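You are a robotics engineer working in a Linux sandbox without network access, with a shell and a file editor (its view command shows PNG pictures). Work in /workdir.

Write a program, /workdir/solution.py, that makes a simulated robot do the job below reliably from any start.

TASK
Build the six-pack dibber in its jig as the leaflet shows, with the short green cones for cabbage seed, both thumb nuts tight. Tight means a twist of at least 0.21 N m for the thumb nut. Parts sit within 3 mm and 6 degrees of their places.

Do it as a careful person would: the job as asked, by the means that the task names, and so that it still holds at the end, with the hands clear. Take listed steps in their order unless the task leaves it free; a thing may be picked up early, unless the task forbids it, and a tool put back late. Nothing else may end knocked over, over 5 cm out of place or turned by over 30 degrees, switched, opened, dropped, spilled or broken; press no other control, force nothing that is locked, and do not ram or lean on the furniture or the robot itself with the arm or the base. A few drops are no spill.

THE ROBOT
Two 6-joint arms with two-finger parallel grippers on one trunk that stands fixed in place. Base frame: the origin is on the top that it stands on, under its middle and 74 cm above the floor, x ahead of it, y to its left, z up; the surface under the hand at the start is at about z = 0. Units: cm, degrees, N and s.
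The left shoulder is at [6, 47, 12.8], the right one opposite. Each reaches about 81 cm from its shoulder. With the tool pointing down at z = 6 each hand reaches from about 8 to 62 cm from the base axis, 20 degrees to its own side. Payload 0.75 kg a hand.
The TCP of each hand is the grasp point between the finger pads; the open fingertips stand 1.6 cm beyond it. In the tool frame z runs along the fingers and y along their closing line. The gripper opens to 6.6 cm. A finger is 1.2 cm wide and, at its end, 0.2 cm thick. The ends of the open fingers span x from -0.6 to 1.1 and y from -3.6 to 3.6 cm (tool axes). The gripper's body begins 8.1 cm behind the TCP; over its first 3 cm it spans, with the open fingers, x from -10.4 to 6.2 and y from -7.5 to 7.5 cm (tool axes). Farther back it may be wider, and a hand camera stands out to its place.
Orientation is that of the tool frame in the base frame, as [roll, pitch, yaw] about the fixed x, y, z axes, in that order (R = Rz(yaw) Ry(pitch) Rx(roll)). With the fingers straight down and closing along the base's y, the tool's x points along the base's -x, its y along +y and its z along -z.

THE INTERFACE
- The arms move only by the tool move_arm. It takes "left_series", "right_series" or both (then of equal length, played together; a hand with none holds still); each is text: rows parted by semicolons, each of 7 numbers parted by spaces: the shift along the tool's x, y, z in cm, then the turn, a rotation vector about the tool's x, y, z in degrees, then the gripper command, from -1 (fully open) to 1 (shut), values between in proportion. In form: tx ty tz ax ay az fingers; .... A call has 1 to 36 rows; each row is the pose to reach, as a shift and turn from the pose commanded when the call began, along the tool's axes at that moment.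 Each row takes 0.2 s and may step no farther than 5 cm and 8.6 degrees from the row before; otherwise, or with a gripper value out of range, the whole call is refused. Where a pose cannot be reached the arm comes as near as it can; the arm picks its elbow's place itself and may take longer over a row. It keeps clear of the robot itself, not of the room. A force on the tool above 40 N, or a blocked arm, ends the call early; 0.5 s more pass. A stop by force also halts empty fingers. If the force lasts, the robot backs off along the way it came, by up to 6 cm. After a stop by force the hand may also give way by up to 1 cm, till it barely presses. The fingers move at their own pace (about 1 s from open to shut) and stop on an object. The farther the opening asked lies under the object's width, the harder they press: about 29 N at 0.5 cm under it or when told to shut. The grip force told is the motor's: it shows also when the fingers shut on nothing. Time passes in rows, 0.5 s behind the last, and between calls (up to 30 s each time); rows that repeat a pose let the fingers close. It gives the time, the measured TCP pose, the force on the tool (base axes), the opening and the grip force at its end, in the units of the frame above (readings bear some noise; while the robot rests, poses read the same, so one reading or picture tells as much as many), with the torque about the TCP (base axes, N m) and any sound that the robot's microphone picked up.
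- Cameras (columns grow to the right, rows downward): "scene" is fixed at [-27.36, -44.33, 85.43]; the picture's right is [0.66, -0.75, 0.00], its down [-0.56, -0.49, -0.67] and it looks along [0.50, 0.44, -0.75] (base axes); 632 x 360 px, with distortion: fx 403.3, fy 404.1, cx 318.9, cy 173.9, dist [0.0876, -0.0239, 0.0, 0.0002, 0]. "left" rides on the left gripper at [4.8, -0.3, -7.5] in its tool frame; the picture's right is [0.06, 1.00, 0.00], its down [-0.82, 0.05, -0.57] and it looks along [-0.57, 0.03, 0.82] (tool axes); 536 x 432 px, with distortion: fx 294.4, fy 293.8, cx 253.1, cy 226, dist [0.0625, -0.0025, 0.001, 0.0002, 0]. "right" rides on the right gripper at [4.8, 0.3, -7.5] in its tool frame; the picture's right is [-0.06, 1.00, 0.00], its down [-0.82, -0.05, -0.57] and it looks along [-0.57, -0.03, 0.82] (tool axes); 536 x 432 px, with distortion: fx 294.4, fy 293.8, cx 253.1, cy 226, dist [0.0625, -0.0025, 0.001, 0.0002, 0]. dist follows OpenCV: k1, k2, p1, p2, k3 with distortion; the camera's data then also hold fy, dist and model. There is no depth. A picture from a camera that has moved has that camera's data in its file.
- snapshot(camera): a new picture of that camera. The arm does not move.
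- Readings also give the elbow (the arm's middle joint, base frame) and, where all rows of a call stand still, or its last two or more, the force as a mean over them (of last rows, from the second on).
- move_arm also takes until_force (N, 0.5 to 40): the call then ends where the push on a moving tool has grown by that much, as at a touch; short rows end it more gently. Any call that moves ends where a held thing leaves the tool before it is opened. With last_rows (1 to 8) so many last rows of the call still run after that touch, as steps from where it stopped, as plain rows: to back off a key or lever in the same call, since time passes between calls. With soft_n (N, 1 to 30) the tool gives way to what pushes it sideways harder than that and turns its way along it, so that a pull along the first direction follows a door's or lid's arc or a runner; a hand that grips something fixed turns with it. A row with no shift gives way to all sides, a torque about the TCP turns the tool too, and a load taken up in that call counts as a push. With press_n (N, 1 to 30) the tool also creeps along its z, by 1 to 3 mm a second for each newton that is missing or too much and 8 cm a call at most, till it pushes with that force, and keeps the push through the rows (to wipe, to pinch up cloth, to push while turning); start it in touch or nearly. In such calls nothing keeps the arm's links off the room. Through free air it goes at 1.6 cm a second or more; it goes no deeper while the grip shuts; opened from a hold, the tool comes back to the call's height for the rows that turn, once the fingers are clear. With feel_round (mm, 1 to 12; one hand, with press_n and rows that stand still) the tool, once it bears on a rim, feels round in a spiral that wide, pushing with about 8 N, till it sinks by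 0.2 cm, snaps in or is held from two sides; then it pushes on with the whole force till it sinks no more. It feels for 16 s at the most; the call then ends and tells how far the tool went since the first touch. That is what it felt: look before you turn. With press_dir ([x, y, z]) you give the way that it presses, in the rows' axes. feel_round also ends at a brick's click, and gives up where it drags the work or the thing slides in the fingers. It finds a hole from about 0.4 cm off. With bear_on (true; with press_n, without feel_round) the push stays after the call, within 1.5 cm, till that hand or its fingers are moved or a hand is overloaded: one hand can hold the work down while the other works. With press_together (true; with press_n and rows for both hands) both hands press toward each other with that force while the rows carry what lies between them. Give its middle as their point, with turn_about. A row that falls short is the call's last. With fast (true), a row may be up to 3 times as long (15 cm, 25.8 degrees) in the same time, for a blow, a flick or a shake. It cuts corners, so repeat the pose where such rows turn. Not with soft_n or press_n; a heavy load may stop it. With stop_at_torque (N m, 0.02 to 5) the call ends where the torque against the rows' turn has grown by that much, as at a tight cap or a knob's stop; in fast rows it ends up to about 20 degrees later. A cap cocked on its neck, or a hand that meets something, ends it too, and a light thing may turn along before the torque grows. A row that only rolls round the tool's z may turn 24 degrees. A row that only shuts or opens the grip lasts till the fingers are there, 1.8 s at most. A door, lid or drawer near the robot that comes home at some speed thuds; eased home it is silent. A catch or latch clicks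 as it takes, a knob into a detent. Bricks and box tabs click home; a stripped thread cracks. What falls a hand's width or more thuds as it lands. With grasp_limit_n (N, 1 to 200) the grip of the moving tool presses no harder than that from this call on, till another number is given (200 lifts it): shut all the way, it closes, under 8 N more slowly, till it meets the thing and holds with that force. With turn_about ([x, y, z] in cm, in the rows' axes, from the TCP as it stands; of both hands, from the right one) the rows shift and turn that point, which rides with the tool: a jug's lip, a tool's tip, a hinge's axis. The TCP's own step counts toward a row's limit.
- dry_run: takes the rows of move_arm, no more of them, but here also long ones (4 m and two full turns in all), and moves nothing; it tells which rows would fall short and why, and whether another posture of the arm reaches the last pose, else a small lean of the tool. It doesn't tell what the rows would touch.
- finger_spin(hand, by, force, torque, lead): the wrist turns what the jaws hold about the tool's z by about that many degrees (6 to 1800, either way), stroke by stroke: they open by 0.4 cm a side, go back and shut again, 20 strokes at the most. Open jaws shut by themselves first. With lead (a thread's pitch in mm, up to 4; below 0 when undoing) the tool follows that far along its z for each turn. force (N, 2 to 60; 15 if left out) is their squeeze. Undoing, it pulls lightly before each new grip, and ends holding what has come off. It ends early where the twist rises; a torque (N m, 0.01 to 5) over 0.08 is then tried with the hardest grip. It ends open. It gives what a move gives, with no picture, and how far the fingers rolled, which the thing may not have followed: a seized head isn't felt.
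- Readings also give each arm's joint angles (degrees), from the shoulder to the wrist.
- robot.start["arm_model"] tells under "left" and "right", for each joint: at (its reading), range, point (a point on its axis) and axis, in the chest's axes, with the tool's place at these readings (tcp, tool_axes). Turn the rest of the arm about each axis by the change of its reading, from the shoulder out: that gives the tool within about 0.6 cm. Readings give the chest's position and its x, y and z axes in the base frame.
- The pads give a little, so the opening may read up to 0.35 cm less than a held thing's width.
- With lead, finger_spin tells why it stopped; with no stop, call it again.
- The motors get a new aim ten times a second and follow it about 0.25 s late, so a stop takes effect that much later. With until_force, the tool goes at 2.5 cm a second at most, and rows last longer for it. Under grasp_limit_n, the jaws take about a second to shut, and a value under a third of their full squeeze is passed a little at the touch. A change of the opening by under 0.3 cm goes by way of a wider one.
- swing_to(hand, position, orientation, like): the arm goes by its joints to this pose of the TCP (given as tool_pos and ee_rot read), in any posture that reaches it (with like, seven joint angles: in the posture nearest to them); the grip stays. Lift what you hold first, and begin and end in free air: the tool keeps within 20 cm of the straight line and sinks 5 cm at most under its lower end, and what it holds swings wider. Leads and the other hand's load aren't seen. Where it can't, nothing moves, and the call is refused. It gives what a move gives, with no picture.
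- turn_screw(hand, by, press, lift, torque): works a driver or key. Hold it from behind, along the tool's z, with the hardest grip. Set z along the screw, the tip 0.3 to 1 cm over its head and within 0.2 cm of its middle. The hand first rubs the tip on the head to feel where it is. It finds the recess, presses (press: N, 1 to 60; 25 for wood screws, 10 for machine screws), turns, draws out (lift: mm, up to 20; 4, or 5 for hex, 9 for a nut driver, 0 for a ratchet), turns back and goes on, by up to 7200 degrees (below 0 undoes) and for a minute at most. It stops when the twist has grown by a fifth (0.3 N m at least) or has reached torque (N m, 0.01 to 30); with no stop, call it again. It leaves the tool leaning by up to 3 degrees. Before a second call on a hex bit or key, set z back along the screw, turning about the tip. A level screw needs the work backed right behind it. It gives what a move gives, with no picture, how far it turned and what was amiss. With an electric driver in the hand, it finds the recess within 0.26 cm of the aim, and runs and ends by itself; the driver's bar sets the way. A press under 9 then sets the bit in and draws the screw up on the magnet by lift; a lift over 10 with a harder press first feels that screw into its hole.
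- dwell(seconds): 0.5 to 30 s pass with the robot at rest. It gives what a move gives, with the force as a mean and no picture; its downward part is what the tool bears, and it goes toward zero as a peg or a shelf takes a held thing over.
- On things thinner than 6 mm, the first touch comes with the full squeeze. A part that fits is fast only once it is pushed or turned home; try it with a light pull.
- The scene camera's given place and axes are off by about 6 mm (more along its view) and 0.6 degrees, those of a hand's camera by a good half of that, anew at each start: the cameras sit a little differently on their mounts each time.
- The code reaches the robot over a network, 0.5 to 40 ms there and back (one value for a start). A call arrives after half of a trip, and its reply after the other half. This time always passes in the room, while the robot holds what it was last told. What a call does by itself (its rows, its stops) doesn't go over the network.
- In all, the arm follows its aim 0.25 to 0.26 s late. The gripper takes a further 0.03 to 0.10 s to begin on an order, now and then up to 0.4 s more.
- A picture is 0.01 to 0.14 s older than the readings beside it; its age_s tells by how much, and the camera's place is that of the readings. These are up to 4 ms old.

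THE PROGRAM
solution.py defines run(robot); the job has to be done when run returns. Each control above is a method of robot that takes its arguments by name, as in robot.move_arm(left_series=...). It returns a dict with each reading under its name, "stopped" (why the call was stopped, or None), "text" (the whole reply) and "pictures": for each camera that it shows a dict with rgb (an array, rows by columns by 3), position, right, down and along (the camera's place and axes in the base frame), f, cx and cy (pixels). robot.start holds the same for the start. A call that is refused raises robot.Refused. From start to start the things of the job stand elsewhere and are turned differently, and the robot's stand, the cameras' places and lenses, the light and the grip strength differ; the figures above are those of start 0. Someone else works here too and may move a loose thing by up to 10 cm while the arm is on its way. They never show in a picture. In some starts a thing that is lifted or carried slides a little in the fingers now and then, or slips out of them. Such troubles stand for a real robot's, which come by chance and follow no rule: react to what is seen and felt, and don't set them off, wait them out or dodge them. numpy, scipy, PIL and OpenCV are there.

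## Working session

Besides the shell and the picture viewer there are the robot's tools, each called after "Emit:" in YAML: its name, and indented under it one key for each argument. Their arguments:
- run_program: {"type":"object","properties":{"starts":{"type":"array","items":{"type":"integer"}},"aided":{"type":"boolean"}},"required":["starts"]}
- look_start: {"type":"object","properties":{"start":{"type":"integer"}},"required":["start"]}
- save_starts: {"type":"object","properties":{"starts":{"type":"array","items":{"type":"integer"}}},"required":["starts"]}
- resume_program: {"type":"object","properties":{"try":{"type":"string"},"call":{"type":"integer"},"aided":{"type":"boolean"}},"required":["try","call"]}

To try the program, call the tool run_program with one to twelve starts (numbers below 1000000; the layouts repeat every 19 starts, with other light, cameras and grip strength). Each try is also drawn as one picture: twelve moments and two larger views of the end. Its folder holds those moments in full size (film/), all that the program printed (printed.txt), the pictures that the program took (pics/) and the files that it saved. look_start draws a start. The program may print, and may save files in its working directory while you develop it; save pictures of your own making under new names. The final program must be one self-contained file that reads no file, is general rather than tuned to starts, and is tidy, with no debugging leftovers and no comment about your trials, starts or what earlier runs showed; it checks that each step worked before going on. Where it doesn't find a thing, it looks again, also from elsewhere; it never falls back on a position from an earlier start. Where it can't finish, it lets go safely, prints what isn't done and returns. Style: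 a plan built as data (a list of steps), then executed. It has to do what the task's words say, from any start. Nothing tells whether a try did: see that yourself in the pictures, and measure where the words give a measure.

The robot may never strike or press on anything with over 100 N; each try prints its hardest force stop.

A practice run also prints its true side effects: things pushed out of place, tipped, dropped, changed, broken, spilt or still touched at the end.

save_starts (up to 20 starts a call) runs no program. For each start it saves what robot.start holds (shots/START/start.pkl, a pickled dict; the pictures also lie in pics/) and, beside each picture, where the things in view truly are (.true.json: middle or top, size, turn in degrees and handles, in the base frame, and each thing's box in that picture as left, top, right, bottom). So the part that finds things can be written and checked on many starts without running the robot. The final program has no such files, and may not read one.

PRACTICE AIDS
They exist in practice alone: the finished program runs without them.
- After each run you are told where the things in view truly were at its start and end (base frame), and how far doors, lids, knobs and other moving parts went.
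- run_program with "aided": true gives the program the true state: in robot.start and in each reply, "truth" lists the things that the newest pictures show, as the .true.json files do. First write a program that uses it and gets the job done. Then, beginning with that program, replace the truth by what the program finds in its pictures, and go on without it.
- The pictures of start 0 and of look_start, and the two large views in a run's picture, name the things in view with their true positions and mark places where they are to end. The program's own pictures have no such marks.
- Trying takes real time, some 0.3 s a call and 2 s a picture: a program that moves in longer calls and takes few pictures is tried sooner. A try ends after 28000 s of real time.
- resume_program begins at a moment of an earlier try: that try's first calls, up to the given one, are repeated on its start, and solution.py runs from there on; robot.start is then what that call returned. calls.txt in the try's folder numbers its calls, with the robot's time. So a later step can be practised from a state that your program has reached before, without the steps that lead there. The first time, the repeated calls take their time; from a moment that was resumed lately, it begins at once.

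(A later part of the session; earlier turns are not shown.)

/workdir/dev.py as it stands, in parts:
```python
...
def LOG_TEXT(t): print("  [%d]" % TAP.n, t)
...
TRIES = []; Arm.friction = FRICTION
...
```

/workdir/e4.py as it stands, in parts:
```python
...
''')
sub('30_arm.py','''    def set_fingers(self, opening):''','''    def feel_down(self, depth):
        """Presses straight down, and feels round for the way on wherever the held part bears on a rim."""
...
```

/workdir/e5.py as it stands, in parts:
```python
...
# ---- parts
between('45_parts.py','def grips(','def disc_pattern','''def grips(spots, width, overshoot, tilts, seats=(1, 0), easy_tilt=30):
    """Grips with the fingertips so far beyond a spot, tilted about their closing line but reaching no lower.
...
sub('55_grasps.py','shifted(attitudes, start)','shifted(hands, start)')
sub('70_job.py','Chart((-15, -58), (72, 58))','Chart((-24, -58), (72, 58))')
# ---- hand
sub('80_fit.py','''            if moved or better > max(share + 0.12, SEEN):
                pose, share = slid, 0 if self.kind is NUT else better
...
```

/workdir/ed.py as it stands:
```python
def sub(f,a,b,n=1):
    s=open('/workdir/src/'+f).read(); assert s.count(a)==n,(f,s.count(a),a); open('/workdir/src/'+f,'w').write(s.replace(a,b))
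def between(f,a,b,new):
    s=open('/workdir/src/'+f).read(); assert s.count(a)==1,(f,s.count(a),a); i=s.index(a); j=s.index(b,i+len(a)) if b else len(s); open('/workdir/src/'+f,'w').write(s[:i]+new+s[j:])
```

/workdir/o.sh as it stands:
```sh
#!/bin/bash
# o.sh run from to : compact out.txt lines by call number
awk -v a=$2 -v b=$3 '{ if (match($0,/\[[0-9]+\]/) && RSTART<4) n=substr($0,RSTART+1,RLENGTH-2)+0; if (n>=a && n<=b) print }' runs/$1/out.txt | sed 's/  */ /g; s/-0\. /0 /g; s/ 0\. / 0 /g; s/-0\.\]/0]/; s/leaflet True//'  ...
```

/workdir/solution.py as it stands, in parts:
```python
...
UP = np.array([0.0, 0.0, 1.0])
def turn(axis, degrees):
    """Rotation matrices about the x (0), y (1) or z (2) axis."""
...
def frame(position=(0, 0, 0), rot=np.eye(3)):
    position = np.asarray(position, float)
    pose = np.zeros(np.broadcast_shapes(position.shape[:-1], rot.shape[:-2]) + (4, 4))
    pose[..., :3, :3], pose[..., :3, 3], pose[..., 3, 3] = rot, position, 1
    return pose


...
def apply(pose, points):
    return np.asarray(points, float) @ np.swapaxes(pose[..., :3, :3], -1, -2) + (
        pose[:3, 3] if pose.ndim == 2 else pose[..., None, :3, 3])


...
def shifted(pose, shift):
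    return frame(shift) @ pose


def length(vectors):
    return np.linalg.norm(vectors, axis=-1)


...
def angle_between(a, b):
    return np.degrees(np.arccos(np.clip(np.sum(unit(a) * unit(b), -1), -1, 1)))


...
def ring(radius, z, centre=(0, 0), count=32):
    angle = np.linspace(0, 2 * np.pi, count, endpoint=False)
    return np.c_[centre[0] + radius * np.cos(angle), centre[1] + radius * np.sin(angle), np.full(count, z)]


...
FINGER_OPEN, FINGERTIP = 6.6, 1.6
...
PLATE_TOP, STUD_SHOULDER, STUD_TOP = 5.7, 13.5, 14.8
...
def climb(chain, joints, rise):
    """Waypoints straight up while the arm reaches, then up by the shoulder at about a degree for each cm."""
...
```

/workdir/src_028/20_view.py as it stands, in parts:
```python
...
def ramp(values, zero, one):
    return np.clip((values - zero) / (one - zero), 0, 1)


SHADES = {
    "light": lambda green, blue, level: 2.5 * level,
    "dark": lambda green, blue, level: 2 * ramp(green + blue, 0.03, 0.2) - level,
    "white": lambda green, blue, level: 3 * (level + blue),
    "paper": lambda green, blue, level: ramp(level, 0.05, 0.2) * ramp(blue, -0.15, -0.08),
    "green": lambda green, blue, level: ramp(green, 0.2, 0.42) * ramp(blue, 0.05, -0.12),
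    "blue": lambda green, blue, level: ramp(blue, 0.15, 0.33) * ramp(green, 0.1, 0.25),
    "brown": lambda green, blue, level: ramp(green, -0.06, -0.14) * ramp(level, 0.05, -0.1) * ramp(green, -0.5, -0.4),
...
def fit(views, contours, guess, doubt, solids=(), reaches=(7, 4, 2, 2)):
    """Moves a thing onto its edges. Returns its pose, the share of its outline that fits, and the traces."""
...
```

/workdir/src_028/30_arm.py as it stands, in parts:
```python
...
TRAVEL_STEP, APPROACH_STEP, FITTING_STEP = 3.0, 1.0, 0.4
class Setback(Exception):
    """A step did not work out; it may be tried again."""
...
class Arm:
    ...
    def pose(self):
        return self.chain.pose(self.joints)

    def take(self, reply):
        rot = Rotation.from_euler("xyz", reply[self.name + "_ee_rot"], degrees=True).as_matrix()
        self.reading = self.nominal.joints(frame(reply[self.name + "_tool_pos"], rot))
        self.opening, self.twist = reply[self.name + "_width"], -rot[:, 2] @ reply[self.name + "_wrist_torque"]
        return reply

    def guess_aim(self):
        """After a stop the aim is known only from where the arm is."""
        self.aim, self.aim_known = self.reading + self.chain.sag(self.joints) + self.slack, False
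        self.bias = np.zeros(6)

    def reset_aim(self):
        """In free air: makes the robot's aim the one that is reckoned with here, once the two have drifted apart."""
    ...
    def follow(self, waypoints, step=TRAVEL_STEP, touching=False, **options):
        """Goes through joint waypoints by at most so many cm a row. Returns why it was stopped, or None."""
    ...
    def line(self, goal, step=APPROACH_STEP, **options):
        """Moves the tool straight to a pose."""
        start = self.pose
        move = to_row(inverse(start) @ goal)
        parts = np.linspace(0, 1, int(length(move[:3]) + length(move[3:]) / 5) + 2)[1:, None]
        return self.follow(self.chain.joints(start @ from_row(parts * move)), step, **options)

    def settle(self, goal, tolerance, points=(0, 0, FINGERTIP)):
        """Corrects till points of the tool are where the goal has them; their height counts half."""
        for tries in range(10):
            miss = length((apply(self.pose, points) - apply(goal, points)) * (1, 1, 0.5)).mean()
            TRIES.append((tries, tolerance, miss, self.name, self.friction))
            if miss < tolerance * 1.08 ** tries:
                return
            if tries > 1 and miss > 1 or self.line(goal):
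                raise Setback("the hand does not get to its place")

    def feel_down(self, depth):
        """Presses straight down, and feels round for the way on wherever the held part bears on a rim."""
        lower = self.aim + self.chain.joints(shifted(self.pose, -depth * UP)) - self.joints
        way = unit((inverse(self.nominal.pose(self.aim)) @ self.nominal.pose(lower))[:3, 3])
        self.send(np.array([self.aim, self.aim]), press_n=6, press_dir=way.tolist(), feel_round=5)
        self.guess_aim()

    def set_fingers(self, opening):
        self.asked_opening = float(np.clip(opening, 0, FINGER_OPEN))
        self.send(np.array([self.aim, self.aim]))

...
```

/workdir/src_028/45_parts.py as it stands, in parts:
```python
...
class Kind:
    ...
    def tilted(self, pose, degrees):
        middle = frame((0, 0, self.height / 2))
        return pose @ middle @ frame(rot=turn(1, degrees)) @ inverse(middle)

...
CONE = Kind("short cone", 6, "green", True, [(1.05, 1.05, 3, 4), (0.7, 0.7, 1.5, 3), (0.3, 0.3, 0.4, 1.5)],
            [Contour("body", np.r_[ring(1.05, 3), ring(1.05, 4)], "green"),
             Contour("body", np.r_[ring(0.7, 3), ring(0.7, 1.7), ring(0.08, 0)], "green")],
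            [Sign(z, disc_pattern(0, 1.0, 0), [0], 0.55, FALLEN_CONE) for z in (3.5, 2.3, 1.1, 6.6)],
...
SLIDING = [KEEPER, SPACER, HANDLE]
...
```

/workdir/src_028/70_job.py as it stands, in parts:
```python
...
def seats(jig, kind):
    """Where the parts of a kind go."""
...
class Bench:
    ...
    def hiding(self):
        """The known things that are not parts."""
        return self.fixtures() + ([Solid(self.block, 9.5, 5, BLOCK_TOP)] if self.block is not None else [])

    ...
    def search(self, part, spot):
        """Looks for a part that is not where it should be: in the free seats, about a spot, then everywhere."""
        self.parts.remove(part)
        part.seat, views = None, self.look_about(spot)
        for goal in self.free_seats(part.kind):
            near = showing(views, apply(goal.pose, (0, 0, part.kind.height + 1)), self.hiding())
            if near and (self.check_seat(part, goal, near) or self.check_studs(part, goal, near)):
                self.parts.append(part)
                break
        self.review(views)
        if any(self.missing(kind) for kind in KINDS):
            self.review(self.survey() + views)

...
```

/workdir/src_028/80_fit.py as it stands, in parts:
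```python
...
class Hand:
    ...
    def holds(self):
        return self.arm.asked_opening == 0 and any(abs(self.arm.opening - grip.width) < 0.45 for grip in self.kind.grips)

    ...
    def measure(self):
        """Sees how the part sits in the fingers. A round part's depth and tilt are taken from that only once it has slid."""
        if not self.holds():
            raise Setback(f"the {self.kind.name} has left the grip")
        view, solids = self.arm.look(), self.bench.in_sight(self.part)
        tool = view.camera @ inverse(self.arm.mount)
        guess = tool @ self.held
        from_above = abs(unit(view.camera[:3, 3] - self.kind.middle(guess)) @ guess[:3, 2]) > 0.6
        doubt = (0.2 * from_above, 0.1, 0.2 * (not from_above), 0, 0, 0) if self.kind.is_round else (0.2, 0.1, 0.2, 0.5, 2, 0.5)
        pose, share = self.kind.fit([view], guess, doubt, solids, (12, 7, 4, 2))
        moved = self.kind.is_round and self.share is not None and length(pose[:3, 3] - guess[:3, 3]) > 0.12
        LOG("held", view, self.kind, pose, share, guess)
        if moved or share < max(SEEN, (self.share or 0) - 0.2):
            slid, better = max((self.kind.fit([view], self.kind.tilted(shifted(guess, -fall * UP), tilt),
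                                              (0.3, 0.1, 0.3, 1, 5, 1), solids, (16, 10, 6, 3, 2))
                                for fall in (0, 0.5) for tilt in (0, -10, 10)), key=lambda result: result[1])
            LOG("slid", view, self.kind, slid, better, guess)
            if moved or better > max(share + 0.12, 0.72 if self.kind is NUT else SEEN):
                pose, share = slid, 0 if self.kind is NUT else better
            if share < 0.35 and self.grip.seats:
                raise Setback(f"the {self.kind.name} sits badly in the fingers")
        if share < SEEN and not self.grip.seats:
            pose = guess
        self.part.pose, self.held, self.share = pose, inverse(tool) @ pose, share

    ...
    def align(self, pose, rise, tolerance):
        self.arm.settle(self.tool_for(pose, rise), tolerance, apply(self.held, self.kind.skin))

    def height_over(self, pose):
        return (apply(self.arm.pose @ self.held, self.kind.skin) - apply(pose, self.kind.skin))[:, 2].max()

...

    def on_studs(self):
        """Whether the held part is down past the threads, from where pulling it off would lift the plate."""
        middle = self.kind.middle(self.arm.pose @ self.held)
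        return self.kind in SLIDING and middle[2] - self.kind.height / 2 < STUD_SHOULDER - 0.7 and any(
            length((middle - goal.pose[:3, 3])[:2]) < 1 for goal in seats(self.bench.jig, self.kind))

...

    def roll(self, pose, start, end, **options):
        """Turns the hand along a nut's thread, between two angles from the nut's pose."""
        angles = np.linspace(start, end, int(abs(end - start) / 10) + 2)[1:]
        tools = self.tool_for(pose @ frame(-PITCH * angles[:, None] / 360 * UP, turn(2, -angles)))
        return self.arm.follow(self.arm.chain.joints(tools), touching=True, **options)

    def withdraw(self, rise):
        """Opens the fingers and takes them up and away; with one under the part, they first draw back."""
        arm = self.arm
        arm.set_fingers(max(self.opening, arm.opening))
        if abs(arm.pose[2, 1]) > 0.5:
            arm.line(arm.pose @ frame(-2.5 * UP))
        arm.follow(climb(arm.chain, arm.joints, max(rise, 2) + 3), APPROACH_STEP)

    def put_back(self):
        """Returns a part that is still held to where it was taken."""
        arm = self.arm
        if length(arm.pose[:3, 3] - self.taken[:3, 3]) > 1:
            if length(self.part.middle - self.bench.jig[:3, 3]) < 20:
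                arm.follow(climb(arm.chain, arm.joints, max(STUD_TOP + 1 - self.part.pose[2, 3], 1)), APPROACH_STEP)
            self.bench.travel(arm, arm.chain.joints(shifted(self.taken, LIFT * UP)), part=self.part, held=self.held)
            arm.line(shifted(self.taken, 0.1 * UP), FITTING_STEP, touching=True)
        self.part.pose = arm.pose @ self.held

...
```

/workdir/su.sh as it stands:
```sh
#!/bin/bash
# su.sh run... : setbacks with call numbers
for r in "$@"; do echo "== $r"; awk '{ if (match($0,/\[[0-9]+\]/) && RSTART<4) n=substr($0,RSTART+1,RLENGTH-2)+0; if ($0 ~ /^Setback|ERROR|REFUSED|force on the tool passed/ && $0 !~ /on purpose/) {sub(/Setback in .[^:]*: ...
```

```bash
cd /workdir; cat > e6.py <<'E'
from ed import *
sub('20_view.py','''    "blue": lambda''','''    "greenish": lambda green, blue, level: SHADES["green"](green, blue, level) - 0.5 * ramp(level, -0.1, 0.25),
    "blue": lambda''')
sub('45_parts.py','''ring(1.05, 4)], "green"),''','''ring(1.05, 4)], "greenish"),''')
sub('45_parts.py','''ring(0.08, 0)], "green")],''','''ring(0.08, 0)], "greenish")],''')
sub('80_fit.py','''            slid, better = max((self.kind.fit([view], self.kind.tilted(shifted(guess, -fall * UP), tilt),
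                                              (0.3, 0.1, 0.3, 1, 5, 1), solids, (16, 10, 6, 3, 2))
                                for fall in (0, 0.5) for tilt in (0, -10, 10)), key=lambda result: result[1])
''','''            fits = [self.kind.fit([view], self.kind.tilted(shifted(guess, -fall * UP), tilt), (0.3, 0.1, 0.3, 1, 5, 1),
                                  solids, (16, 10, 6, 3, 2)) for fall in (0, 0.5) for tilt in (0, -10, 10)]
            slid, better = max(fits, key=lambda result: result[1] - 0.008 * angle_between(result[0][:3, 2], guess[:3, 2]))
''')
sub('70_job.py','''part.kind.height + 1)), self.hiding())''','''part.kind.height + 1)), [])''')
between('80_fit.py','    def withdraw(self, rise):','    def put_back','''    def withdraw(self, rise):
        """Opens the fingers and takes them up and away; with one under the part, they first draw back."""
        arm, joints = self.arm, self.arm.joints
        arm.set_fingers(max(self.opening, arm.opening))
        if not arm.aim_known:
            arm.guess_aim()
        if abs(arm.pose[2, 1]) > 0.5:
            joints = arm.chain.joints(arm.pose @ frame(-2.5 * UP))
        arm.follow([joints] + climb(arm.chain, joints, max(rise, 2) + 3), APPROACH_STEP)

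''')
sub('30_arm.py','''@ reply[self.name + "_wrist_torque"]
''','''@ reply[self.name + "_wrist_torque"]
        self.resting = reply[self.name + "_wrist_force"][2] > 12
''')
between('30_arm.py','        """Corrects till points','                return\n','''        """Corrects till points of the tool are where the goal has them. Height counts half, less if the tool rests on a thing."""
        for tries in range(10):
            miss = length((apply(self.pose, points) - apply(goal, points)) * (1, 1, 0.25 if self.resting else 0.5)).mean()
            TRIES.append((tries, tolerance, miss, self.name, self.friction))
            if miss < tolerance * (1 + self.resting) * 1.08 ** tries:
''')
between('80_fit.py','    def on_studs(self):','    def roll(','''    def beside_studs(self):
        middle = self.kind.middle(self.arm.pose @ self.held)
        return all(length((middle - goal.pose[:3, 3])[:2]) > 0.75 for goal in seats(self.bench.jig, self.kind))

    def on_studs(self):
        """Whether the held part is down past the threads, from where pulling it off would lift the plate."""
        underside = self.kind.middle(self.arm.pose @ self.held)[2] - self.kind.height / 2
        return self.kind in SLIDING and underside < STUD_SHOULDER - 0.7 and not self.beside_studs()

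    def slide_on(self, pose, hover):
        """Feels the part down over the studs' tops and shoulders; if it sticks there, it starts afresh a little aside."""
        jams = 0
        for attempt in range(14):
            before = self.height_over(pose)
            self.arm.feel_down(max(before, 1))
            if not (self.kind.is_round and self.holds()):
                self.measure()
            LOG_TEXT("felt %.2f -> %.2f aside %.2f" % (before, self.height_over(pose), length((self.kind.middle(self.arm.pose @ self.held) - pose[:3, 3])[:2])))
            stuck = self.height_over(pose) > before - 0.4
            jams += stuck and self.on_studs()
            if self.beside_studs() or stuck and not self.on_studs():
                self.arm.line(shifted(self.arm.pose, (hover + 0.5 - self.height_over(pose)) * UP))
                self.arm.reset_aim()
                self.measure()
                self.align(pose @ frame(0.06 * np.sqrt(attempt) * turn(2, 137.5 * attempt)[:, 0]), hover, 0.07)
            elif self.height_over(pose) < 0.6 or jams == 3:
                self.opening = min(self.opening + 1.4, FINGER_OPEN)
                return
        raise Setback(f"the {self.kind.name} does not go onto the studs")

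''')
E
python3 e6.py; sed -n '/def settle/,/def feel_down/p' src/30_arm.py; grep -h "felt" runs/028_start*/out.txt | wc -l; echo 'RESUME=None; LAST=99' > r.py; ./build.sh dev.py r.py x8.py; python3 -c "exec(open('solution.py').read())"
```

```text
    def settle(self, goal, tolerance, points=(0, 0, FINGERTIP)):
        """Corrects till points of the tool are where the goal has them. Height counts half, less if the tool rests on a thing."""
        for tries in range(10):
            miss = length((apply(self.pose, points) - apply(goal, points)) * (1, 1, 0.25 if self.resting else 0.5)).mean()
            TRIES.append((tries, tolerance, miss, self.name, self.friction))
            if miss < tolerance * (1 + self.resting) * 1.08 ** tries:
                return
            if tries > 1 and miss > 1 or self.line(goal):
                raise Setback("the hand does not get to its place")

    def feel_down(self, depth):
54
```

Emit:
run_program:
  starts: [56,57,58,59,60,61,62,63,64,65,66,67]
  aided: true

```text
start 56: the program ran to its end; ended at 2112 s after 1303 calls; force stops 0; side effects: none; picture: runs/029_start56/film.png
truly, at the start (base frame, cm): short cone middle [29.8, 28.0, 2.0], turned 144.0 degrees; short cone middle [51.0, 30.4, 2.0], turned -160.0 degrees; short cone middle [38.6, 18.1, 2.0], turned -75.0 degrees; short cone middle [45.9, 29.6, 2.0], turned 112.0 degrees; short cone middle [38.4, 46.6, 2.0], turned 173.0 degrees; short cone middle [27.3, 34.8, 2.0], turned -155.0 degrees; keeper plate middle [31.6, -31.9, 0.6], turned 118.0 degrees; dibber handle middle [46.1, -32.3, 1.0], turned 112.0 degrees; spacer middle [27.4, 3.0, 2.0], turned -29.0 degrees; spacer middle [16.5, -4.3, 2.0], turned -27.0 degrees; thumb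 nut middle [26.1, 9.0, 0.9], turned -34.0 degrees; thumb nut middle [30.5, -12.5, 0.9], turned 1.0 degrees; dibber plate middle [40.0, 5.0, 9.7], turned -90.0 degrees; long cone middle [33.9, 33.4, 4.1], turned -88.0 degrees; cone block middle [36.4, 31.2, 3.1], turned -88.0 degrees; long cone middle [38.6, 38.2, 4.1], turned -88.0 degrees
truly, at the end (base frame, cm): short cone middle [37.9, 9.3, 4.7], turned -165.0 degrees; short cone middle [38.0, 5.1, 4.7], turned 116.0 degrees; keeper plate middle [40.0, 5.1, 7.3], turned -91.0 degrees; dibber handle middle [40.0, 5.0, 12.9], turned -91.0 degrees; spacer middle [40.1, 12.4, 9.9], turned -22.0 degrees; spacer middle [39.9, -2.4, 9.9], turned -34.0 degrees; thumb nut middle [40.1, 12.4, 14.8], turned -136.0 degrees; thumb nut middle [39.9, -2.4, 14.7], turned -92.0 degrees; long cone middle [38.6, 38.2, 4.1], turned -88.0 degrees; long cone middle [33.9, 33.4, 4.1], turned -88.0 degrees; cone block middle [36.4, 31.2, 3.1], turned -88.0 degrees
DONE calls 1303 cpu 166 ['a short cone had to be tipped over or pushed out i', 'a short cone had to be tipped over or pushed out i']

start 57: the program ran to its end; ended at 1583 s after 898 calls; force stops 0; side effects: none; picture: runs/029_start57/film.png
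truly, at the start (base frame, cm): short cone middle [36.1, 30.1, 2.0], turned -71.0 degrees; short cone middle [40.2, 24.2, 2.0], turned -161.0 degrees; short cone middle [33.1, 21.9, 2.0], turned 97.0 degrees; short cone middle [17.5, 12.7, 2.0], turned 64.0 degrees; short cone middle [12.2, 14.4, 2.0], turned -66.0 degrees; short cone middle [29.9, -19.8, 2.0], turned 128.0 degrees; keeper plate middle [9.5, -20.3, 0.6], turned -106.0 degrees; dibber handle middle [21.2, -30.5, 1.0], turned -89.0 degrees; spacer middle [42.8, -13.6, 2.0], turned -144.0 degrees; spacer middle [39.2, -8.7, 2.0], turned -163.0 degrees; thumb nut middle [20.9, 5.8, 0.9], turned -173.0 degrees; thumb nut middle [13.1, -34.9, 0.9], turned 139.0 degrees; dibber plate middle [30.0, -5.0, 9.7], turned -90.0 degrees; long cone middle [23.8, 27.3, 4.1], turned -84.0 degrees; cone block middle [26.5, 25.3, 3.1], turned -84.0 degrees; leaflet middle [56.7, -6.5, 13.3], turned -92.0 degrees
truly, at the end (base frame, cm): short cone middle [28.1, -0.9, 4.7], turned -101.0 degrees; short cone middle [28.0, -5.0, 4.7], turned -11.0 degrees; keeper plate middle [30.0, -4.9, 7.3], turned -91.0 degrees; dibber handle middle [30.0, -5.0, 12.9], turned -91.0 degrees; spacer middle [30.1, 2.4, 9.9], turned -87.0 degrees; spacer middle [29.9, -12.4, 9.9], turned -65.0 degrees; thumb nut middle [30.1, 2.4, 14.8], turned 117.0 degrees; thumb nut middle [29.9, -12.4, 14.7], turned 147.0 degrees; long cone middle [28.1, 32.4, 4.1], turned -84.0 degrees; long cone middle [23.8, 27.3, 4.1], turned -84.0 degrees; cone block middle [26.5, 25.3, 3.1], turned -84.0 degrees
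DONE calls 898 cpu 69 []

start 58: the program ran to its end; ended at 1606 s after 855 calls; force stops 0; side effects: none; picture: runs/029_start58/film.png
truly, at the start (base frame, cm): short cone middle [37.6, 29.4, 2.0], turned 10.0 degrees; short cone middle [42.0, 11.2, 2.0], turned 45.0 degrees; short cone middle [13.5, 12.6, 2.0], turned 81.0 degrees; short cone middle [36.4, 20.2, 1.7], turned 63.0 degrees; short cone middle [22.3, 10.7, 2.0], turned 136.0 degrees; short cone middle [33.3, -17.2, 2.0], turned 102.0 degrees; keeper plate middle [47.3, -29.6, 0.6], turned -82.0 degrees; dibber handle middle [37.4, -33.2, 1.0], turned 71.0 degrees; spacer middle [12.5, -15.2, 2.0], turned 139.0 degrees; spacer middle [17.6, -2.3, 2.0], turned 143.0 degrees; thumb nut middle [38.9, 22.0, 0.9], turned 117.0 degrees; thumb nut middle [28.2, -43.1, 0.9], turned -137.0 degrees; dibber plate middle [30.0, -5.0, 9.7], turned -90.0 degrees; long cone middle [25.6, 24.3, 4.1], turned -90.0 degrees; long cone middle [30.4, 28.9, 4.1], turned -90.0 degrees; cone block middle [28.0, 22.0, 3.1], turned -90.0 degrees
truly, at the end (base frame, cm): short cone middle [27.9, -5.0, 4.7], turned -48.0 degrees; short cone middle [27.9, -0.9, 4.7], turned -166.0 degrees; keeper plate middle [30.0, -5.1, 7.3], turned -91.0 degrees; dibber handle middle [30.1, -5.1, 12.9], turned 89.0 degrees; spacer middle [29.9, -12.4, 9.9], turned -161.0 degrees; spacer middle [30.1, 2.4, 9.9], turned 175.0 degrees; thumb nut middle [30.1, 2.3, 14.8], turned -108.0 degrees; thumb nut middle [29.9, -12.5, 14.8], turned -51.0 degrees; long cone middle [30.4, 28.9, 4.1], turned -90.0 degrees; long cone middle [25.6, 24.3, 4.1], turned -90.0 degrees; cone block middle [28.0, 22.0, 3.1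], turned -90.0 degrees
DONE calls 855 cpu 147 ['stopped in row 6 (right hand): the held thing left']

start 59: the program ran to its end; ended at 1757 s after 1007 calls; force stops 1, the hardest at 40 N; side effects: none; picture: runs/029_start59/film.png
truly, at the start (base frame, cm): short cone middle [37.7, 8.5, 2.0], turned -110.0 degrees; short cone middle [15.0, 6.5, 2.0], turned 90.0 degrees; short cone middle [25.8, 4.4, 1.4], turned 33.0 degrees; short cone middle [34.2, 28.7, 2.0], turned -59.0 degrees; short cone middle [42.3, -5.7, 2.0], turned 104.0 degrees; short cone middle [19.8, -6.8, 2.0], turned 146.0 degrees; keeper plate middle [21.8, -41.4, 0.6], turned -97.0 degrees; dibber handle middle [36.7, -48.2, 1.0], turned 49.0 degrees; spacer middle [27.7, -28.6, 2.0], turned 42.0 degrees; spacer middle [11.3, -21.3, 2.0], turned -166.0 degrees; thumb nut middle [18.7, 2.1, 0.9], turned 179.0 degrees; thumb nut middle [20.9, -24.9, 0.9], turned 101.0 degrees; long cone middle [25.6, 19.3, 4.1], turned -90.0 degrees; cone block middle [28.0, 17.0, 3.1], turned -90.0 degrees; dibber plate middle [30.0, -10.0, 9.7], turned -90.0 degrees; long cone middle [30.4, 23.9, 4.1], turned -90.0 degrees
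truly, at the end (base frame, cm): short cone middle [28.0, -10.0, 4.7], turned -95.0 degrees; short cone middle [27.8, -14.2, 4.7], turned 43.0 degrees; short cone middle [28.0, -5.9, 4.7], turned -11.0 degrees; short cone middle [32.0, -6.0, 4.7], turned -166.0 degrees; short cone middle [32.0, -10.0, 4.7], turned 136.0 degrees; keeper plate middle [30.1, -10.0, 7.3], turned -91.0 degrees; dibber handle middle [30.1, -10.0, 12.9], turned 89.0 degrees; spacer middle [29.9, -17.4, 9.9], turned 129.0 degrees; spacer middle [30.1, -2.6, 9.9], turned -114.0 degrees; thumb nut middle [30.1, -2.7, 14.8], turned 30.0 degrees; thumb nut middle [29.9, -17.5, 14.8], turned -128.0 degrees; long cone middle [30.4, 23.9, 4.1], turned -90.0 degrees; long cone middle [25.6, 19.3, 4.1], turned -90.0 degrees; cone block middle [28.0, 17.0, 3.1], turned -90.0 degrees
DONE calls 1007 cpu 104 ['the keeper plate is not in the grip', 'the hand met something', 'the hand met something', 'the thumb nut has left the grip']

start 60: the program ran to its end; ended at 559 s after 238 calls; force stops 0; side effects: none; picture: runs/029_start60/film.png
truly, at the start (base frame, cm): short cone middle [3.1, 21.7, 2.0], turned 162.0 degrees; short cone middle [25.0, 16.0, 2.0], turned 54.0 degrees; short cone middle [-1.2, 16.2, 2.0], turned -166.0 degrees; short cone middle [6.0, 33.3, 2.0], turned 170.0 degrees; short cone middle [25.4, -5.6, 2.0], turned -109.0 degrees; keeper plate middle [36.5, -36.9, 0.6], turned -40.0 degrees; dibber handle middle [13.1, -32.5, 1.0], turned -59.0 degrees; spacer middle [-7.2, -8.5, 2.0], turned 49.0 degrees; spacer middle [1.5, -13.3, 2.0], turned 124.0 degrees; thumb nut middle [24.9, -19.6, 0.9], turned -31.0 degrees; thumb nut middle [25.3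, 3.8, 0.9], turned -170.0 degrees; leaflet middle [39.6, -0.9, 13.3], turned -92.0 degrees; dibber plate middle [15.0, -5.0, 9.7], turned -90.0 degrees; cone block middle [13.0, 22.0, 3.1], turned -90.0 degrees; long cone middle [15.4, 28.9, 4.1], turned -90.0 degrees
truly, at the end (base frame, cm): short cone middle [17.1, -5.1, 4.7], turned -134.0 degrees; short cone middle [13.1, -9.2, 4.7], turned 59.0 degrees; short cone middle [13.1, -5.2, 4.7], turned 139.0 degrees; short cone middle [7.5, 34.8, 0.8], turned 147.0 degrees; short cone middle [13.1, -1.0, 4.7], turned -110.0 degrees; short cone middle [17.2, -9.2, 4.7], turned -93.0 degrees; keeper plate middle [36.5, -36.9, 0.6], turned -40.0 degrees; dibber handle middle [13.1, -32.5, 1.0], turned -59.0 degrees; spacer middle [-7.2, -8.5, 2.0], turned 49.0 degrees; spacer middle [1.5, -13.3, 2.0], turned 124.0 degrees; thumb nut middle [24.9, -19.6, 0.9], turned -31.0 degrees; thumb nut middle [25.3, 3.8, 0.9], turned -170.0 degrees; leaflet middle [39.6, -0.9, 13.3], turned -92.0 degrees; dibber plate middle [15.1, -5.1, 9.7], turned -90.0 degrees; cone block middle [13.0, 22.0, 3.1], turned -90.0 degrees; long cone middle [15.4, 28.9, 4.1], turned -90.0 degrees
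GAVE UP set the six short green cones in the plate calls 238 cpu 218 ['the short cone is not where it was', 'the short cone does not go down into its place', 'the short cone is not in its place', 'no hand gets at the short cone', 'no hand gets at the short cone', 'no hand gets at the short cone']

start 61: the program ran to its end; ended at 1647 s after 939 calls; force stops 0; side effects: none; picture: runs/029_start61/film.png
truly, at the start (base frame, cm): short cone middle [40.1, 35.9, 2.0], turned -138.0 degrees; short cone middle [35.3, 13.6, 2.0], turned 128.0 degrees; short cone middle [35.1, 37.5, 2.0], turned -147.0 degrees; short cone middle [22.7, 22.5, 2.0], turned -109.0 degrees; short cone middle [50.9, -8.9, 2.0], turned 164.0 degrees; short cone middle [50.6, 3.3, 2.0], turned -38.0 degrees; keeper plate middle [12.9, -17.1, 0.6], turned -95.0 degrees; dibber handle middle [30.3, -40.2, 1.0], turned 131.0 degrees; spacer middle [61.5, -29.9, 2.0], turned -34.0 degrees; spacer middle [33.7, -23.6, 2.0], turned 93.0 degrees; thumb nut middle [51.2, -1.6, 0.9], turned 97.0 degrees; thumb nut middle [27.0, -6.9, 0.9], turned -8.0 degrees; dibber plate middle [40.0, -5.0, 9.7], turned -90.0 degrees; long cone middle [36.7, 22.6, 4.1], turned -72.0 degrees; long cone middle [39.9, 28.5, 4.1], turned -72.0 degrees; cone block middle [39.7, 21.2, 3.1], turned -72.0 degrees
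truly, at the end (base frame, cm): short cone middle [37.9, -5.0, 4.7], turned -92.0 degrees; short cone middle [37.9, -9.0, 4.7], turned -142.0 degrees; short cone middle [38.0, -0.9, 4.7], turned -15.0 degrees; keeper plate middle [40.0, -4.9, 7.3], turned 90.0 degrees; dibber handle middle [40.1, -4.9, 12.9], turned -91.0 degrees; spacer middle [40.1, 2.5, 9.9], turned 24.0 degrees; spacer middle [39.9, -12.3, 9.9], turned -177.0 degrees; thumb nut middle [40.1, 2.4, 14.8], turned -25.0 degrees; thumb nut middle [39.9, -12.4, 14.7], turned -17.0 degrees; long cone middle [39.9, 28.5, 4.1], turned -72.0 degrees; long cone middle [36.7, 22.6, 4.1], turned -72.0 degrees; cone block middle [39.7, 21.2, 3.1], turned -72.0 degrees
DONE calls 939 cpu 66 []

start 62: the program ran to its end; ended at 1645 s after 954 calls; force stops 0; side effects: none; picture: runs/029_start62/film.png
truly, at the start (base frame, cm): short cone middle [26.2, 3.1, 2.0], turned -178.0 degrees; short cone middle [40.8, 36.9, 2.0], turned -48.0 degrees; short cone middle [35.6, 36.2, 2.0], turned -22.0 degrees; short cone middle [44.7, 22.4, 2.0], turned -90.0 degrees; short cone middle [25.1, -1.0, 2.0], turned -125.0 degrees; short cone middle [43.4, 10.0, 2.0], turned 150.0 degrees; keeper plate middle [12.1, -21.8, 0.6], turned -35.0 degrees; dibber handle middle [48.4, -39.3, 1.0], turned -179.0 degrees; spacer middle [26.0, -8.7, 2.0], turned 30.0 degrees; spacer middle [50.3, -31.0, 2.0], turned -174.0 degrees; thumb nut middle [23.1, 1.7, 0.9], turned -12.0 degrees; thumb nut middle [30.7, 1.7, 0.9], turned 141.0 degrees; dibber plate middle [40.0, -5.0, 9.7], turned -90.0 degrees; long cone middle [35.6, 24.3, 4.1], turned -90.0 degrees; cone block middle [38.0, 22.0, 3.1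], turned -90.0 degrees; long cone middle [40.4, 28.9, 4.1], turned -90.0 degrees
truly, at the end (base frame, cm): short cone middle [42.1, -0.9, 4.7], turned -140.0 degrees; short cone middle [42.0, -9.0, 4.7], turned -47.0 degrees; short cone middle [42.1, -5.0, 4.7], turned -79.0 degrees; keeper plate middle [40.0, -5.0, 7.3], turned 89.0 degrees; dibber handle middle [40.0, -4.9, 12.9], turned -91.0 degrees; spacer middle [40.1, 2.5, 9.9], turned 74.0 degrees; spacer middle [39.9, -12.3, 9.9], turned -70.0 degrees; thumb nut middle [40.1, 2.4, 14.8], turned 117.0 degrees; thumb nut middle [39.9, -12.4, 14.7], turned 0.0 degrees; long cone middle [40.4, 28.9, 4.1], turned -90.0 degrees; long cone middle [35.6, 24.3, 4.1], turned -90.0 degrees; cone block middle [38.0, 22.0, 3.1], turned -90.0 degrees
DONE calls 954 cpu 71 []

start 63: the program ran to its end; ended at 1598 s after 969 calls; force stops 0; side effects: none; picture: runs/029_start63/film.png
truly, at the start (base frame, cm): short cone middle [20.8, 33.3, 2.0], turned 92.0 degrees; short cone middle [38.2, 36.5, 2.0], turned 82.0 degrees; short cone middle [10.4, 10.7, 2.0], turned 14.0 degrees; short cone middle [36.1, 19.3, 2.0], turned 46.0 degrees; short cone middle [16.8, 25.3, 2.0], turned -36.0 degrees; short cone middle [41.8, 3.9, 2.0], turned 28.0 degrees; keeper plate middle [12.8, -28.3, 0.6], turned 111.0 degrees; dibber handle middle [11.5, -13.1, 1.0], turned 15.0 degrees; spacer middle [40.4, 17.1, 2.0], turned -64.0 degrees; spacer middle [22.6, -27.0, 2.0], turned -56.0 degrees; thumb nut middle [15.5, 35.8, 0.9], turned -10.0 degrees; thumb nut middle [10.2, 7.3, 0.9], turned -25.0 degrees; dibber plate middle [30.0, 5.0, 9.7], turned -90.0 degrees; long cone middle [25.6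, 34.3, 4.1], turned -90.0 degrees; cone block middle [28.0, 32.0, 3.1], turned -90.0 degrees; leaflet middle [57.2, 4.1, 13.3], turned -92.0 degrees
truly, at the end (base frame, cm): short cone middle [28.0, 9.2, 4.7], turned 124.0 degrees; short cone middle [28.0, 5.1, 4.7], turned -14.0 degrees; short cone middle [28.0, 1.0, 4.7], turned 77.0 degrees; keeper plate middle [30.0, 4.9, 7.3], turned -90.0 degrees; dibber handle middle [30.0, 5.0, 12.9], turned 89.0 degrees; spacer middle [30.0, 12.4, 9.9], turned -173.0 degrees; spacer middle [29.9, -2.4, 9.9], turned 18.0 degrees; thumb nut middle [30.1, 12.4, 14.8], turned 178.0 degrees; thumb nut middle [29.9, -2.4, 14.8], turned 72.0 degrees; long cone middle [30.4, 38.9, 4.1], turned -90.0 degrees; long cone middle [25.6, 34.3, 4.1], turned -90.0 degrees; cone block middle [28.0, 32.0, 3.1], turned -90.0 degrees
DONE calls 969 cpu 67 []

start 64: the program ran to its end; ended at 1612 s after 972 calls; force stops 0; side effects: none; picture: runs/029_start64/film.png
truly, at the start (base frame, cm): short cone middle [38.1, 28.3, 2.0], turned 126.0 degrees; short cone middle [22.0, -7.4, 2.0], turned 50.0 degrees; short cone middle [20.6, -15.3, 2.0], turned -5.0 degrees; short cone middle [21.0, 26.5, 2.0], turned 91.0 degrees; short cone middle [18.5, 7.7, 2.0], turned -88.0 degrees; short cone middle [39.0, 17.9, 2.0], turned 26.0 degrees; keeper plate middle [17.0, -29.3, 0.6], turned -59.0 degrees; dibber handle middle [28.9, -32.6, 1.0], turned -98.0 degrees; spacer middle [47.2, -27.2, 2.0], turned 43.0 degrees; spacer middle [60.3, -29.5, 2.0], turned -126.0 degrees; thumb nut middle [46.3, -7.4, 0.9], turned -24.0 degrees; thumb nut middle [46.7, -20.9, 0.9], turned -178.0 degrees; long cone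 middle [25.6, 24.3, 4.1], turned -90.0 degrees; dibber plate middle [30.0, -5.0, 9.7], turned -90.0 degrees; cone block middle [28.0, 22.0, 3.1], turned -90.0 degrees; long cone middle [30.4, 28.9, 4.1], turned -90.0 degrees
truly, at the end (base frame, cm): short cone middle [28.1, -0.9, 4.7], turned 164.0 degrees; short cone middle [32.0, -5.0, 4.7], turned 66.0 degrees; short cone middle [32.0, -9.0, 4.7], turned -109.0 degrees; short cone middle [28.0, -9.0, 4.7], turned 18.0 degrees; short cone middle [32.1, -1.0, 4.7], turned -47.0 degrees; short cone middle [27.9, -5.0, 4.7], turned -34.0 degrees; keeper plate middle [30.0, -5.0, 7.3], turned -91.0 degrees; dibber handle middle [30.0, -4.9, 12.9], turned -91.0 degrees; spacer middle [30.1, 2.4, 9.9], turned 62.0 degrees; spacer middle [29.9, -12.3, 9.9], turned 65.0 degrees; thumb nut middle [30.1, 2.4, 14.8], turned 67.0 degrees; thumb nut middle [29.9, -12.4, 14.7], turned -66.0 degrees; long cone middle [30.4, 28.9, 4.1], turned -90.0 degrees; long cone middle [25.6, 24.3, 4.1], turned -90.0 degrees; cone block middle [28.0, 22.0, 3.1], turned -90.0 degrees
DONE calls 972 cpu 72 []

start 65: the program ran to its end; ended at 1485 s after 703 calls; force stops 0; side effects: none; picture: runs/029_start65/film.png
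truly, at the start (base frame, cm): short cone middle [14.5, 29.2, 2.0], turned -72.0 degrees; short cone middle [32.5, 11.7, 1.4], turned 80.0 degrees; short cone middle [36.4, 9.9, 2.0], turned -45.0 degrees; short cone middle [20.9, 14.2, 2.0], turned 18.0 degrees; short cone middle [31.6, 18.1, 2.0], turned 81.0 degrees; short cone middle [22.0, -12.1, 2.0], turned 73.0 degrees; keeper plate middle [17.8, -25.6, 0.6], turned -85.0 degrees; dibber handle middle [35.4, -11.5, 1.0], turned 96.0 degrees; spacer middle [30.8, -34.7, 2.0], turned 127.0 degrees; spacer middle [26.8, -18.2, 2.0], turned 48.0 degrees; thumb nut middle [32.0, -26.8, 0.9], turned -170.0 degrees; thumb nut middle [8.1, -19.7, 0.9], turned -31.0 degrees; dibber plate middle [25.0, 0.0, 9.7], turned -90.0 degrees; leaflet middle [53.0, 2.5, 13.3], turned -82.0 degrees; cone block middle [27.8, 28.6, 3.1], turned -81.0 degrees; long cone middle [29.2, 35.8, 4.1], turned -81.0 degrees
truly, at the end (base frame, cm): 
GAVE UP run the second thumb nut down calls 703 cpu 191 ['the short cone is not where it was', 'the short cone is not in its place', 'the thumb nut is not in the grip', 'the thumb nut sits badly in the fingers', 'the thumb nut is not where it was', 'the thumb nut sits badly in the fingers']

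start 66: the program ran to its end; ended at 1705 s after 1023 calls; force stops 0; side effects: none; picture: runs/029_start66/film.png
truly, at the start (base frame, cm): short cone middle [35.1, 10.3, 2.0], turned -137.0 degrees; short cone middle [47.8, 29.4, 2.0], turned 167.0 degrees; short cone middle [51.4, 17.6, 2.0], turned 3.0 degrees; short cone middle [26.0, 12.7, 2.0], turned -60.0 degrees; short cone middle [27.5, 24.1, 2.0], turned 115.0 degrees; short cone middle [36.1, 35.1, 2.0], turned -107.0 degrees; keeper plate middle [21.5, -15.9, 0.6], turned 128.0 degrees; dibber handle middle [29.1, -40.8, 1.0], turned -163.0 degrees; spacer middle [40.5, -31.6, 2.0], turned -65.0 degrees; spacer middle [48.5, -0.9, 2.0], turned -37.0 degrees; thumb nut middle [50.3, -20.2, 0.9], turned -148.0 degrees; thumb nut middle [43.1, -23.0, 0.9], turned 115.0 degrees; dibber plate middle [40.0, -5.0, 9.7], turned -90.0 degrees; long cone middle [35.6, 26.8, 4.1], turned -88.0 degrees; cone block middle [38.1, 24.5, 3.1], turned -88.0 degrees; long cone middle [40.3, 31.5, 4.1], turned -88.0 degrees
truly, at the end (base frame, cm): short cone middle [37.9, -5.0, 4.7], turned -134.0 degrees; short cone middle [38.0, -0.7, 4.7], turned -167.0 degrees; short cone middle [38.0, -8.9, 4.7], turned -76.0 degrees; keeper plate middle [40.1, -4.9, 7.3], turned -91.0 degrees; dibber handle middle [40.0, -5.0, 12.9], turned -91.0 degrees; spacer middle [39.9, -12.3, 9.9], turned 23.0 degrees; spacer middle [40.1, 2.5, 9.9], turned -148.0 degrees; thumb nut middle [40.1, 2.4, 14.8], turned -104.0 degrees; thumb nut middle [39.9, -12.4, 14.7], turned 136.0 degrees; long cone middle [40.3, 31.5, 4.1], turned -88.0 degrees; long cone middle [35.6, 26.8, 4.1], turned -88.0 degrees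; cone block middle [38.1, 24.5, 3.1], turned -88.0 degrees
DONE calls 1023 cpu 62 []

start 67: the program ran to its end; ended at 1689 s after 1064 calls; force stops 0; side effects: none; picture: runs/029_start67/film.png
truly, at the start (base frame, cm): short cone middle [22.0, 27.8, 2.0], turned 18.0 degrees; short cone middle [27.8, 33.2, 2.0], turned -44.0 degrees; short cone middle [35.2, 7.7, 2.0], turned -3.0 degrees; short cone middle [46.3, 15.1, 2.0], turned 35.0 degrees; short cone middle [18.9, 16.5, 2.0], turned 120.0 degrees; short cone middle [25.2, 17.6, 2.0], turned -100.0 degrees; keeper plate middle [23.0, -34.4, 0.6], turned 156.0 degrees; dibber handle middle [44.3, -29.1, 1.0], turned -99.0 degrees; spacer middle [46.4, -13.5, 2.0], turned -68.0 degrees; spacer middle [19.6, -12.7, 2.0], turned -41.0 degrees; thumb nut middle [12.9, -9.2, 0.9], turned -75.0 degrees; thumb nut middle [26.7, -48.3, 0.9], turned 166.0 degrees; dibber plate middle [35.0, -10.0, 9.7], turned -90.0 degrees; long cone middle [35.3, 18.4, 4.1], turned -67.0 degrees; cone block middle [38.4, 17.2, 3.1], turned -67.0 degrees; long cone middle [38.0, 24.5, 4.1], turned -67.0 degrees
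truly, at the end (base frame, cm): short cone middle [33.0, -9.9, 4.7], turned 156.0 degrees; short cone middle [32.9, -14.0, 4.7], turned -40.0 degrees; short cone middle [36.9, -14.0, 4.7], turned 152.0 degrees; short cone middle [33.0, -5.8, 4.7], turned -170.0 degrees; short cone middle [37.0, -6.0, 4.7], turned 98.0 degrees; short cone middle [37.0, -9.9, 4.7], turned -4.0 degrees; keeper plate middle [35.0, -9.9, 7.3], turned -91.0 degrees; dibber handle middle [35.1, -9.9, 12.9], turned -91.0 degrees; spacer middle [35.1, -2.5, 9.9], turned -6.0 degrees; spacer middle [34.9, -17.3, 9.8], turned 22.0 degrees; thumb nut middle [34.9, -17.4, 14.7], turned -83.0 degrees; thumb nut middle [35.1, -2.6, 14.8], turned 150.0 degrees; long cone middle [38.0, 24.5, 4.1], turned -67.0 degrees; long cone middle [35.3, 18.4, 4.1], turned -67.0 degrees; cone block middle [38.4, 17.2, 3.1], turned -67.0 degrees
DONE calls 1064 cpu 72 []
```

```bash
cd /workdir; ./su.sh 029_start{56,58,59,60,65}; grep -h felt runs/029_start*/out.txt | awk '{print $NF}' | sort -n | tr '\n' ' '; echo; ./o.sh 029_start65 300 720 | cut -c1-220 | tail -90
```

```text
== 029_start56
203 a cone had to be tipped over or pushed out into the open x2
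== 029_start58
205 stopped in row 6 (right hand): the held thing left the tool;
== 029_start59
222   [222] move_arm: stopped in row 1 (right hand): the force o; 237 the keeper plate is not in the grip; 260 the hand met something x2; 899 the thumb nut has left the grip
== 029_start60
129 the cone is not where it was; 201 the cone does not go down into its place; 238 the cone is not in its place; 238 no hand gets at the cone x11
== 029_start65
88 the cone is not where it was; 219 the cone is not in its place; 621 the thumb nut is not in the grip; 656 the thumb nut sits badly in the fingers; 674 the thumb nut is not where it was; 703 the thumb nut sits badly in the fingers
0.01 0.03 0.04 0.04 0.05 0.06 0.07 0.08 0.08 0.08 0.08 0.10 0.10 0.10 0.10 0.10 0.11 0.11 0.11 0.11 0.12 0.12 0.12 0.13 0.13 0.13 0.14 0.14 0.15 0.15 0.15 0.16 0.17 0.17 0.17 0.18 0.19 0.19 0.19 0.20 0.20 0.21 0.22 0.23 0.23 0.23 0.24 0.25 0.25 0.25 0.26 0.27 0.28 0.29 0.29 0.29 0.29 0.31 0.33 0.33 0.33 0.34 0.36 0.36 0.39 0.40 0.42 0.42 0.51 0.52 0.60 
 [346] plate 1.00 179 [ 0.12 -0.14 0 0. 0 -0.02]
 before 0.81 [0.07 0.06 0 0. 0 0. ]
 before 0.88 [0.01 0.02 0 0. 0 0. ]
 held 0.9 [ 0.12 0.04 0 0 0 0 ]
 held 0.95 [0 0 0 0. 0 0]
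 held 0.89 [-0.01 0 0 0 0 0 ]
 [361] down -0.3 lag 0.45
 placed 0.88 [-0.28 -0.34 0.1 0.3 -0.43 0 ]
[365] thumb nut [25.67 -7.2 15.25] 0 right tilt 0 cost 315.0 seat 0 
 before 0.76 [ 0.12 0.04 0 0 0. 0 ]
 before 0.78 [ 0.01 -0.02 0 0 0. 0 ]
 [373] spin 315 z 14.35 [25.62 -7.65 16.51]
 [381] spin 315 z 14.25 [25.61 -7.59 16.44]
 [394] turn 6 0.04 w 3.07 z 14.14 idle 0.01
 [398] turn 21 0.02 w 3.07 z 14.14 idle 0.01
 [402] turn 58 0.02 w 3.07 z 14.14 idle 0.01
 [406] turn 100 0.04 w 3.07 z 14.14 idle 0.01
 [410] turn 142 0.04 w 3.07 z 14.14 idle 0.01
 [414] turn 184 0.03 w 3.07 z 14.14 idle 0.01
 [418] turn 226 0.03 w 3.07 z 14.14 idle 0.01
 [422] turn 268 0.04 w 3.07 z 14.14 idle 0.01
 [426] turn 310 0.02 w 3.07 z 14.14 idle 0.01
 [430] turn 315 0.05 w 3.07 z 14.14 idle 0.01
 [445] turn 42 0.01 w 2.99 z 14.03 idle 0.03
 [449] turn 84 0.02 w 2.99 z 14.03 idle 0.03
 [453] turn 126 0.03 w 2.99 z 14.03 idle 0.03
 [457] turn 168 0.03 w 2.99 z 14.03 idle 0.03
 [461] turn 210 0.02 w 2.99 z 14.03 idle 0.03
 [465] turn 252 0.03 w 2.99 z 14.03 idle 0.03
 [469] turn 294 0.01 w 2.99 z 14.03 idle 0.03
 [473] turn 315 0.03 w 2.99 z 14.03 idle 0.03
 [487] turn 42 0.07 w 3.07 z 13.92 idle -0.01
 [491] turn 84 0.07 w 3.07 z 13.92 idle -0.01
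 [495] turn 126 0.07 w 3.07 z 13.92 idle -0.01
 [499] turn 168 0.06 w 3.07 z 13.92 idle -0.01
 [503] turn 210 0.06 w 3.07 z 13.92 idle -0.01
 [507] turn 252 0.05 w 3.07 z 13.92 idle -0.01
 [511] turn 294 0.07 w 3.07 z 13.92 idle -0.01
 [515] turn 315 0.06 w 3.07 z 13.92 idle -0.01
 [528] turn 42 0.05 w 3.02 z 13.90 idle -0.00
 [532] turn 84 0.05 w 3.02 z 13.90 idle -0.00
 [536] turn 126 0.08 w 3.02 z 13.90 idle -0.00
 [540] turn 168 0.04 w 3.02 z 13.90 idle -0.00
 [544] turn 210 0.05 w 3.02 z 13.90 idle -0.00
 [548] turn 252 0.06 w 3.02 z 13.90 idle -0.00
 [552] turn 294 0.07 w 3.02 z 13.90 idle -0.00
 [556] turn 315 0.04 w 3.02 z 13.90 idle -0.00
 [569] turn 42 0.05 w 3.07 z 13.90 idle -0.00
 [573] turn 84 0.07 w 3.07 z 13.90 idle -0.00
 [577] turn 126 0.07 w 3.07 z 13.90 idle -0.00
 [581] turn 168 0.07 w 3.07 z 13.90 idle -0.00
 [585] turn 210 0.10 w 3.07 z 13.90 idle -0.00
 [589] turn 252 0.23 w 3.07 z 13.90 idle -0.00
[591] thumb nut [25.58 7.6 15.55] 0 left tilt 0 cost 315.0 seat 1 
 before 0.74 [-0.16 -0.3 0 0 0. 0 ]
 before 0.67 [0 0 0 0 0. 0.]
 [601] spin 315 z 14.65 [25.71 7.66 16.82]
 [607] the thumb nut is not in the grip
 placed 0.11 [ 0.08 0.05 0.62 -0.03 -0.03 0 ]
 [621] parts  block [28.16 28.65] [('thumb ', 42.7, -2.1, 0.9, 0)]
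Setback in 'run the second thumb nut down': the thumb nut is not in the grip
[621] thumb nut [42.66 -2.12 0.85] 0 left tilt 13 cost 3.8 seat 1 
 [623] plate 1.00 158 [-0.02 0.09 0 0. 0 -0.56]
 before 0.82 [-0.39 0.02 0 0. 0 0 ]
 before 0.6 [-0.07 -0.02 0 0. 0 0 ]
 held 0.61 [-0.14 -0.17 0 0 0 0 ]
 held 0.48 [ 0.05 0 0 0. 0 0 ]
 slid 0.74 [ 0.22 0.12 -0.69 -0.15 3.06 0 ]
 [639] the thumb nut sits badly in the fingers
 [656] parts  block [28.16 28.65] [('thumb ', 43.3, -2.2, 0.7, 0)]
Setback in 'run the second thumb nut down': the thumb nut sits badly in the fingers
[656] thumb nut [43.28 -2.22 0.71] 0 right tilt -20 cost 5.6 seat 1 
 [659] plate 1.00 153 [ 0.02 0 0. 0 0. -0.01]
 before 0.55 [-0.24 0.1 0 0. 0 0. ]
 [661] the thumb nut is not where it was
 placed 0.2 [-0.07 0.01 -0.53 0.21 -0.06 0 ]
 [674] parts  block [28.16 28.65] [('thumb ', 43.3, -2.2, 0.5, 0)]
Setback in 'run the second thumb nut down': the thumb nut is not where it was
[674] thumb nut [43.34 -2.23 0.49] 0 right tilt 13 cost 6.4 seat 1 
 [677] plate 1.00 164 [-0.04 0 0 0. 0 0.01]
 before 0.84 [0 -0.09 0 0. 0 0. ]
 before 0.77 [-0.02 -0.01 0 0. 0 0. ]
 held 0.69 [ 0.14 -0.01 0 0 0 0 ]
 held 0.53 [ 0.07 0.06 0 0 0 0. ]
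 slid 0.79 [ 0.22 0.01 -0.53 -0.83 3.04 0 ]
 [687] the thumb nut sits badly in the fingers
 placed 0.39 [-0.15 0.1 -0.75 0.37 0.01 0 ]
 [703] parts  block [28.16 28.65] [('thumb ', 43.2, -2.2, 0.5, 0)]
Setback in 'run the second thumb nut down': the thumb nut sits badly in the fingers
GAVE UP run the second thumb nut down
```

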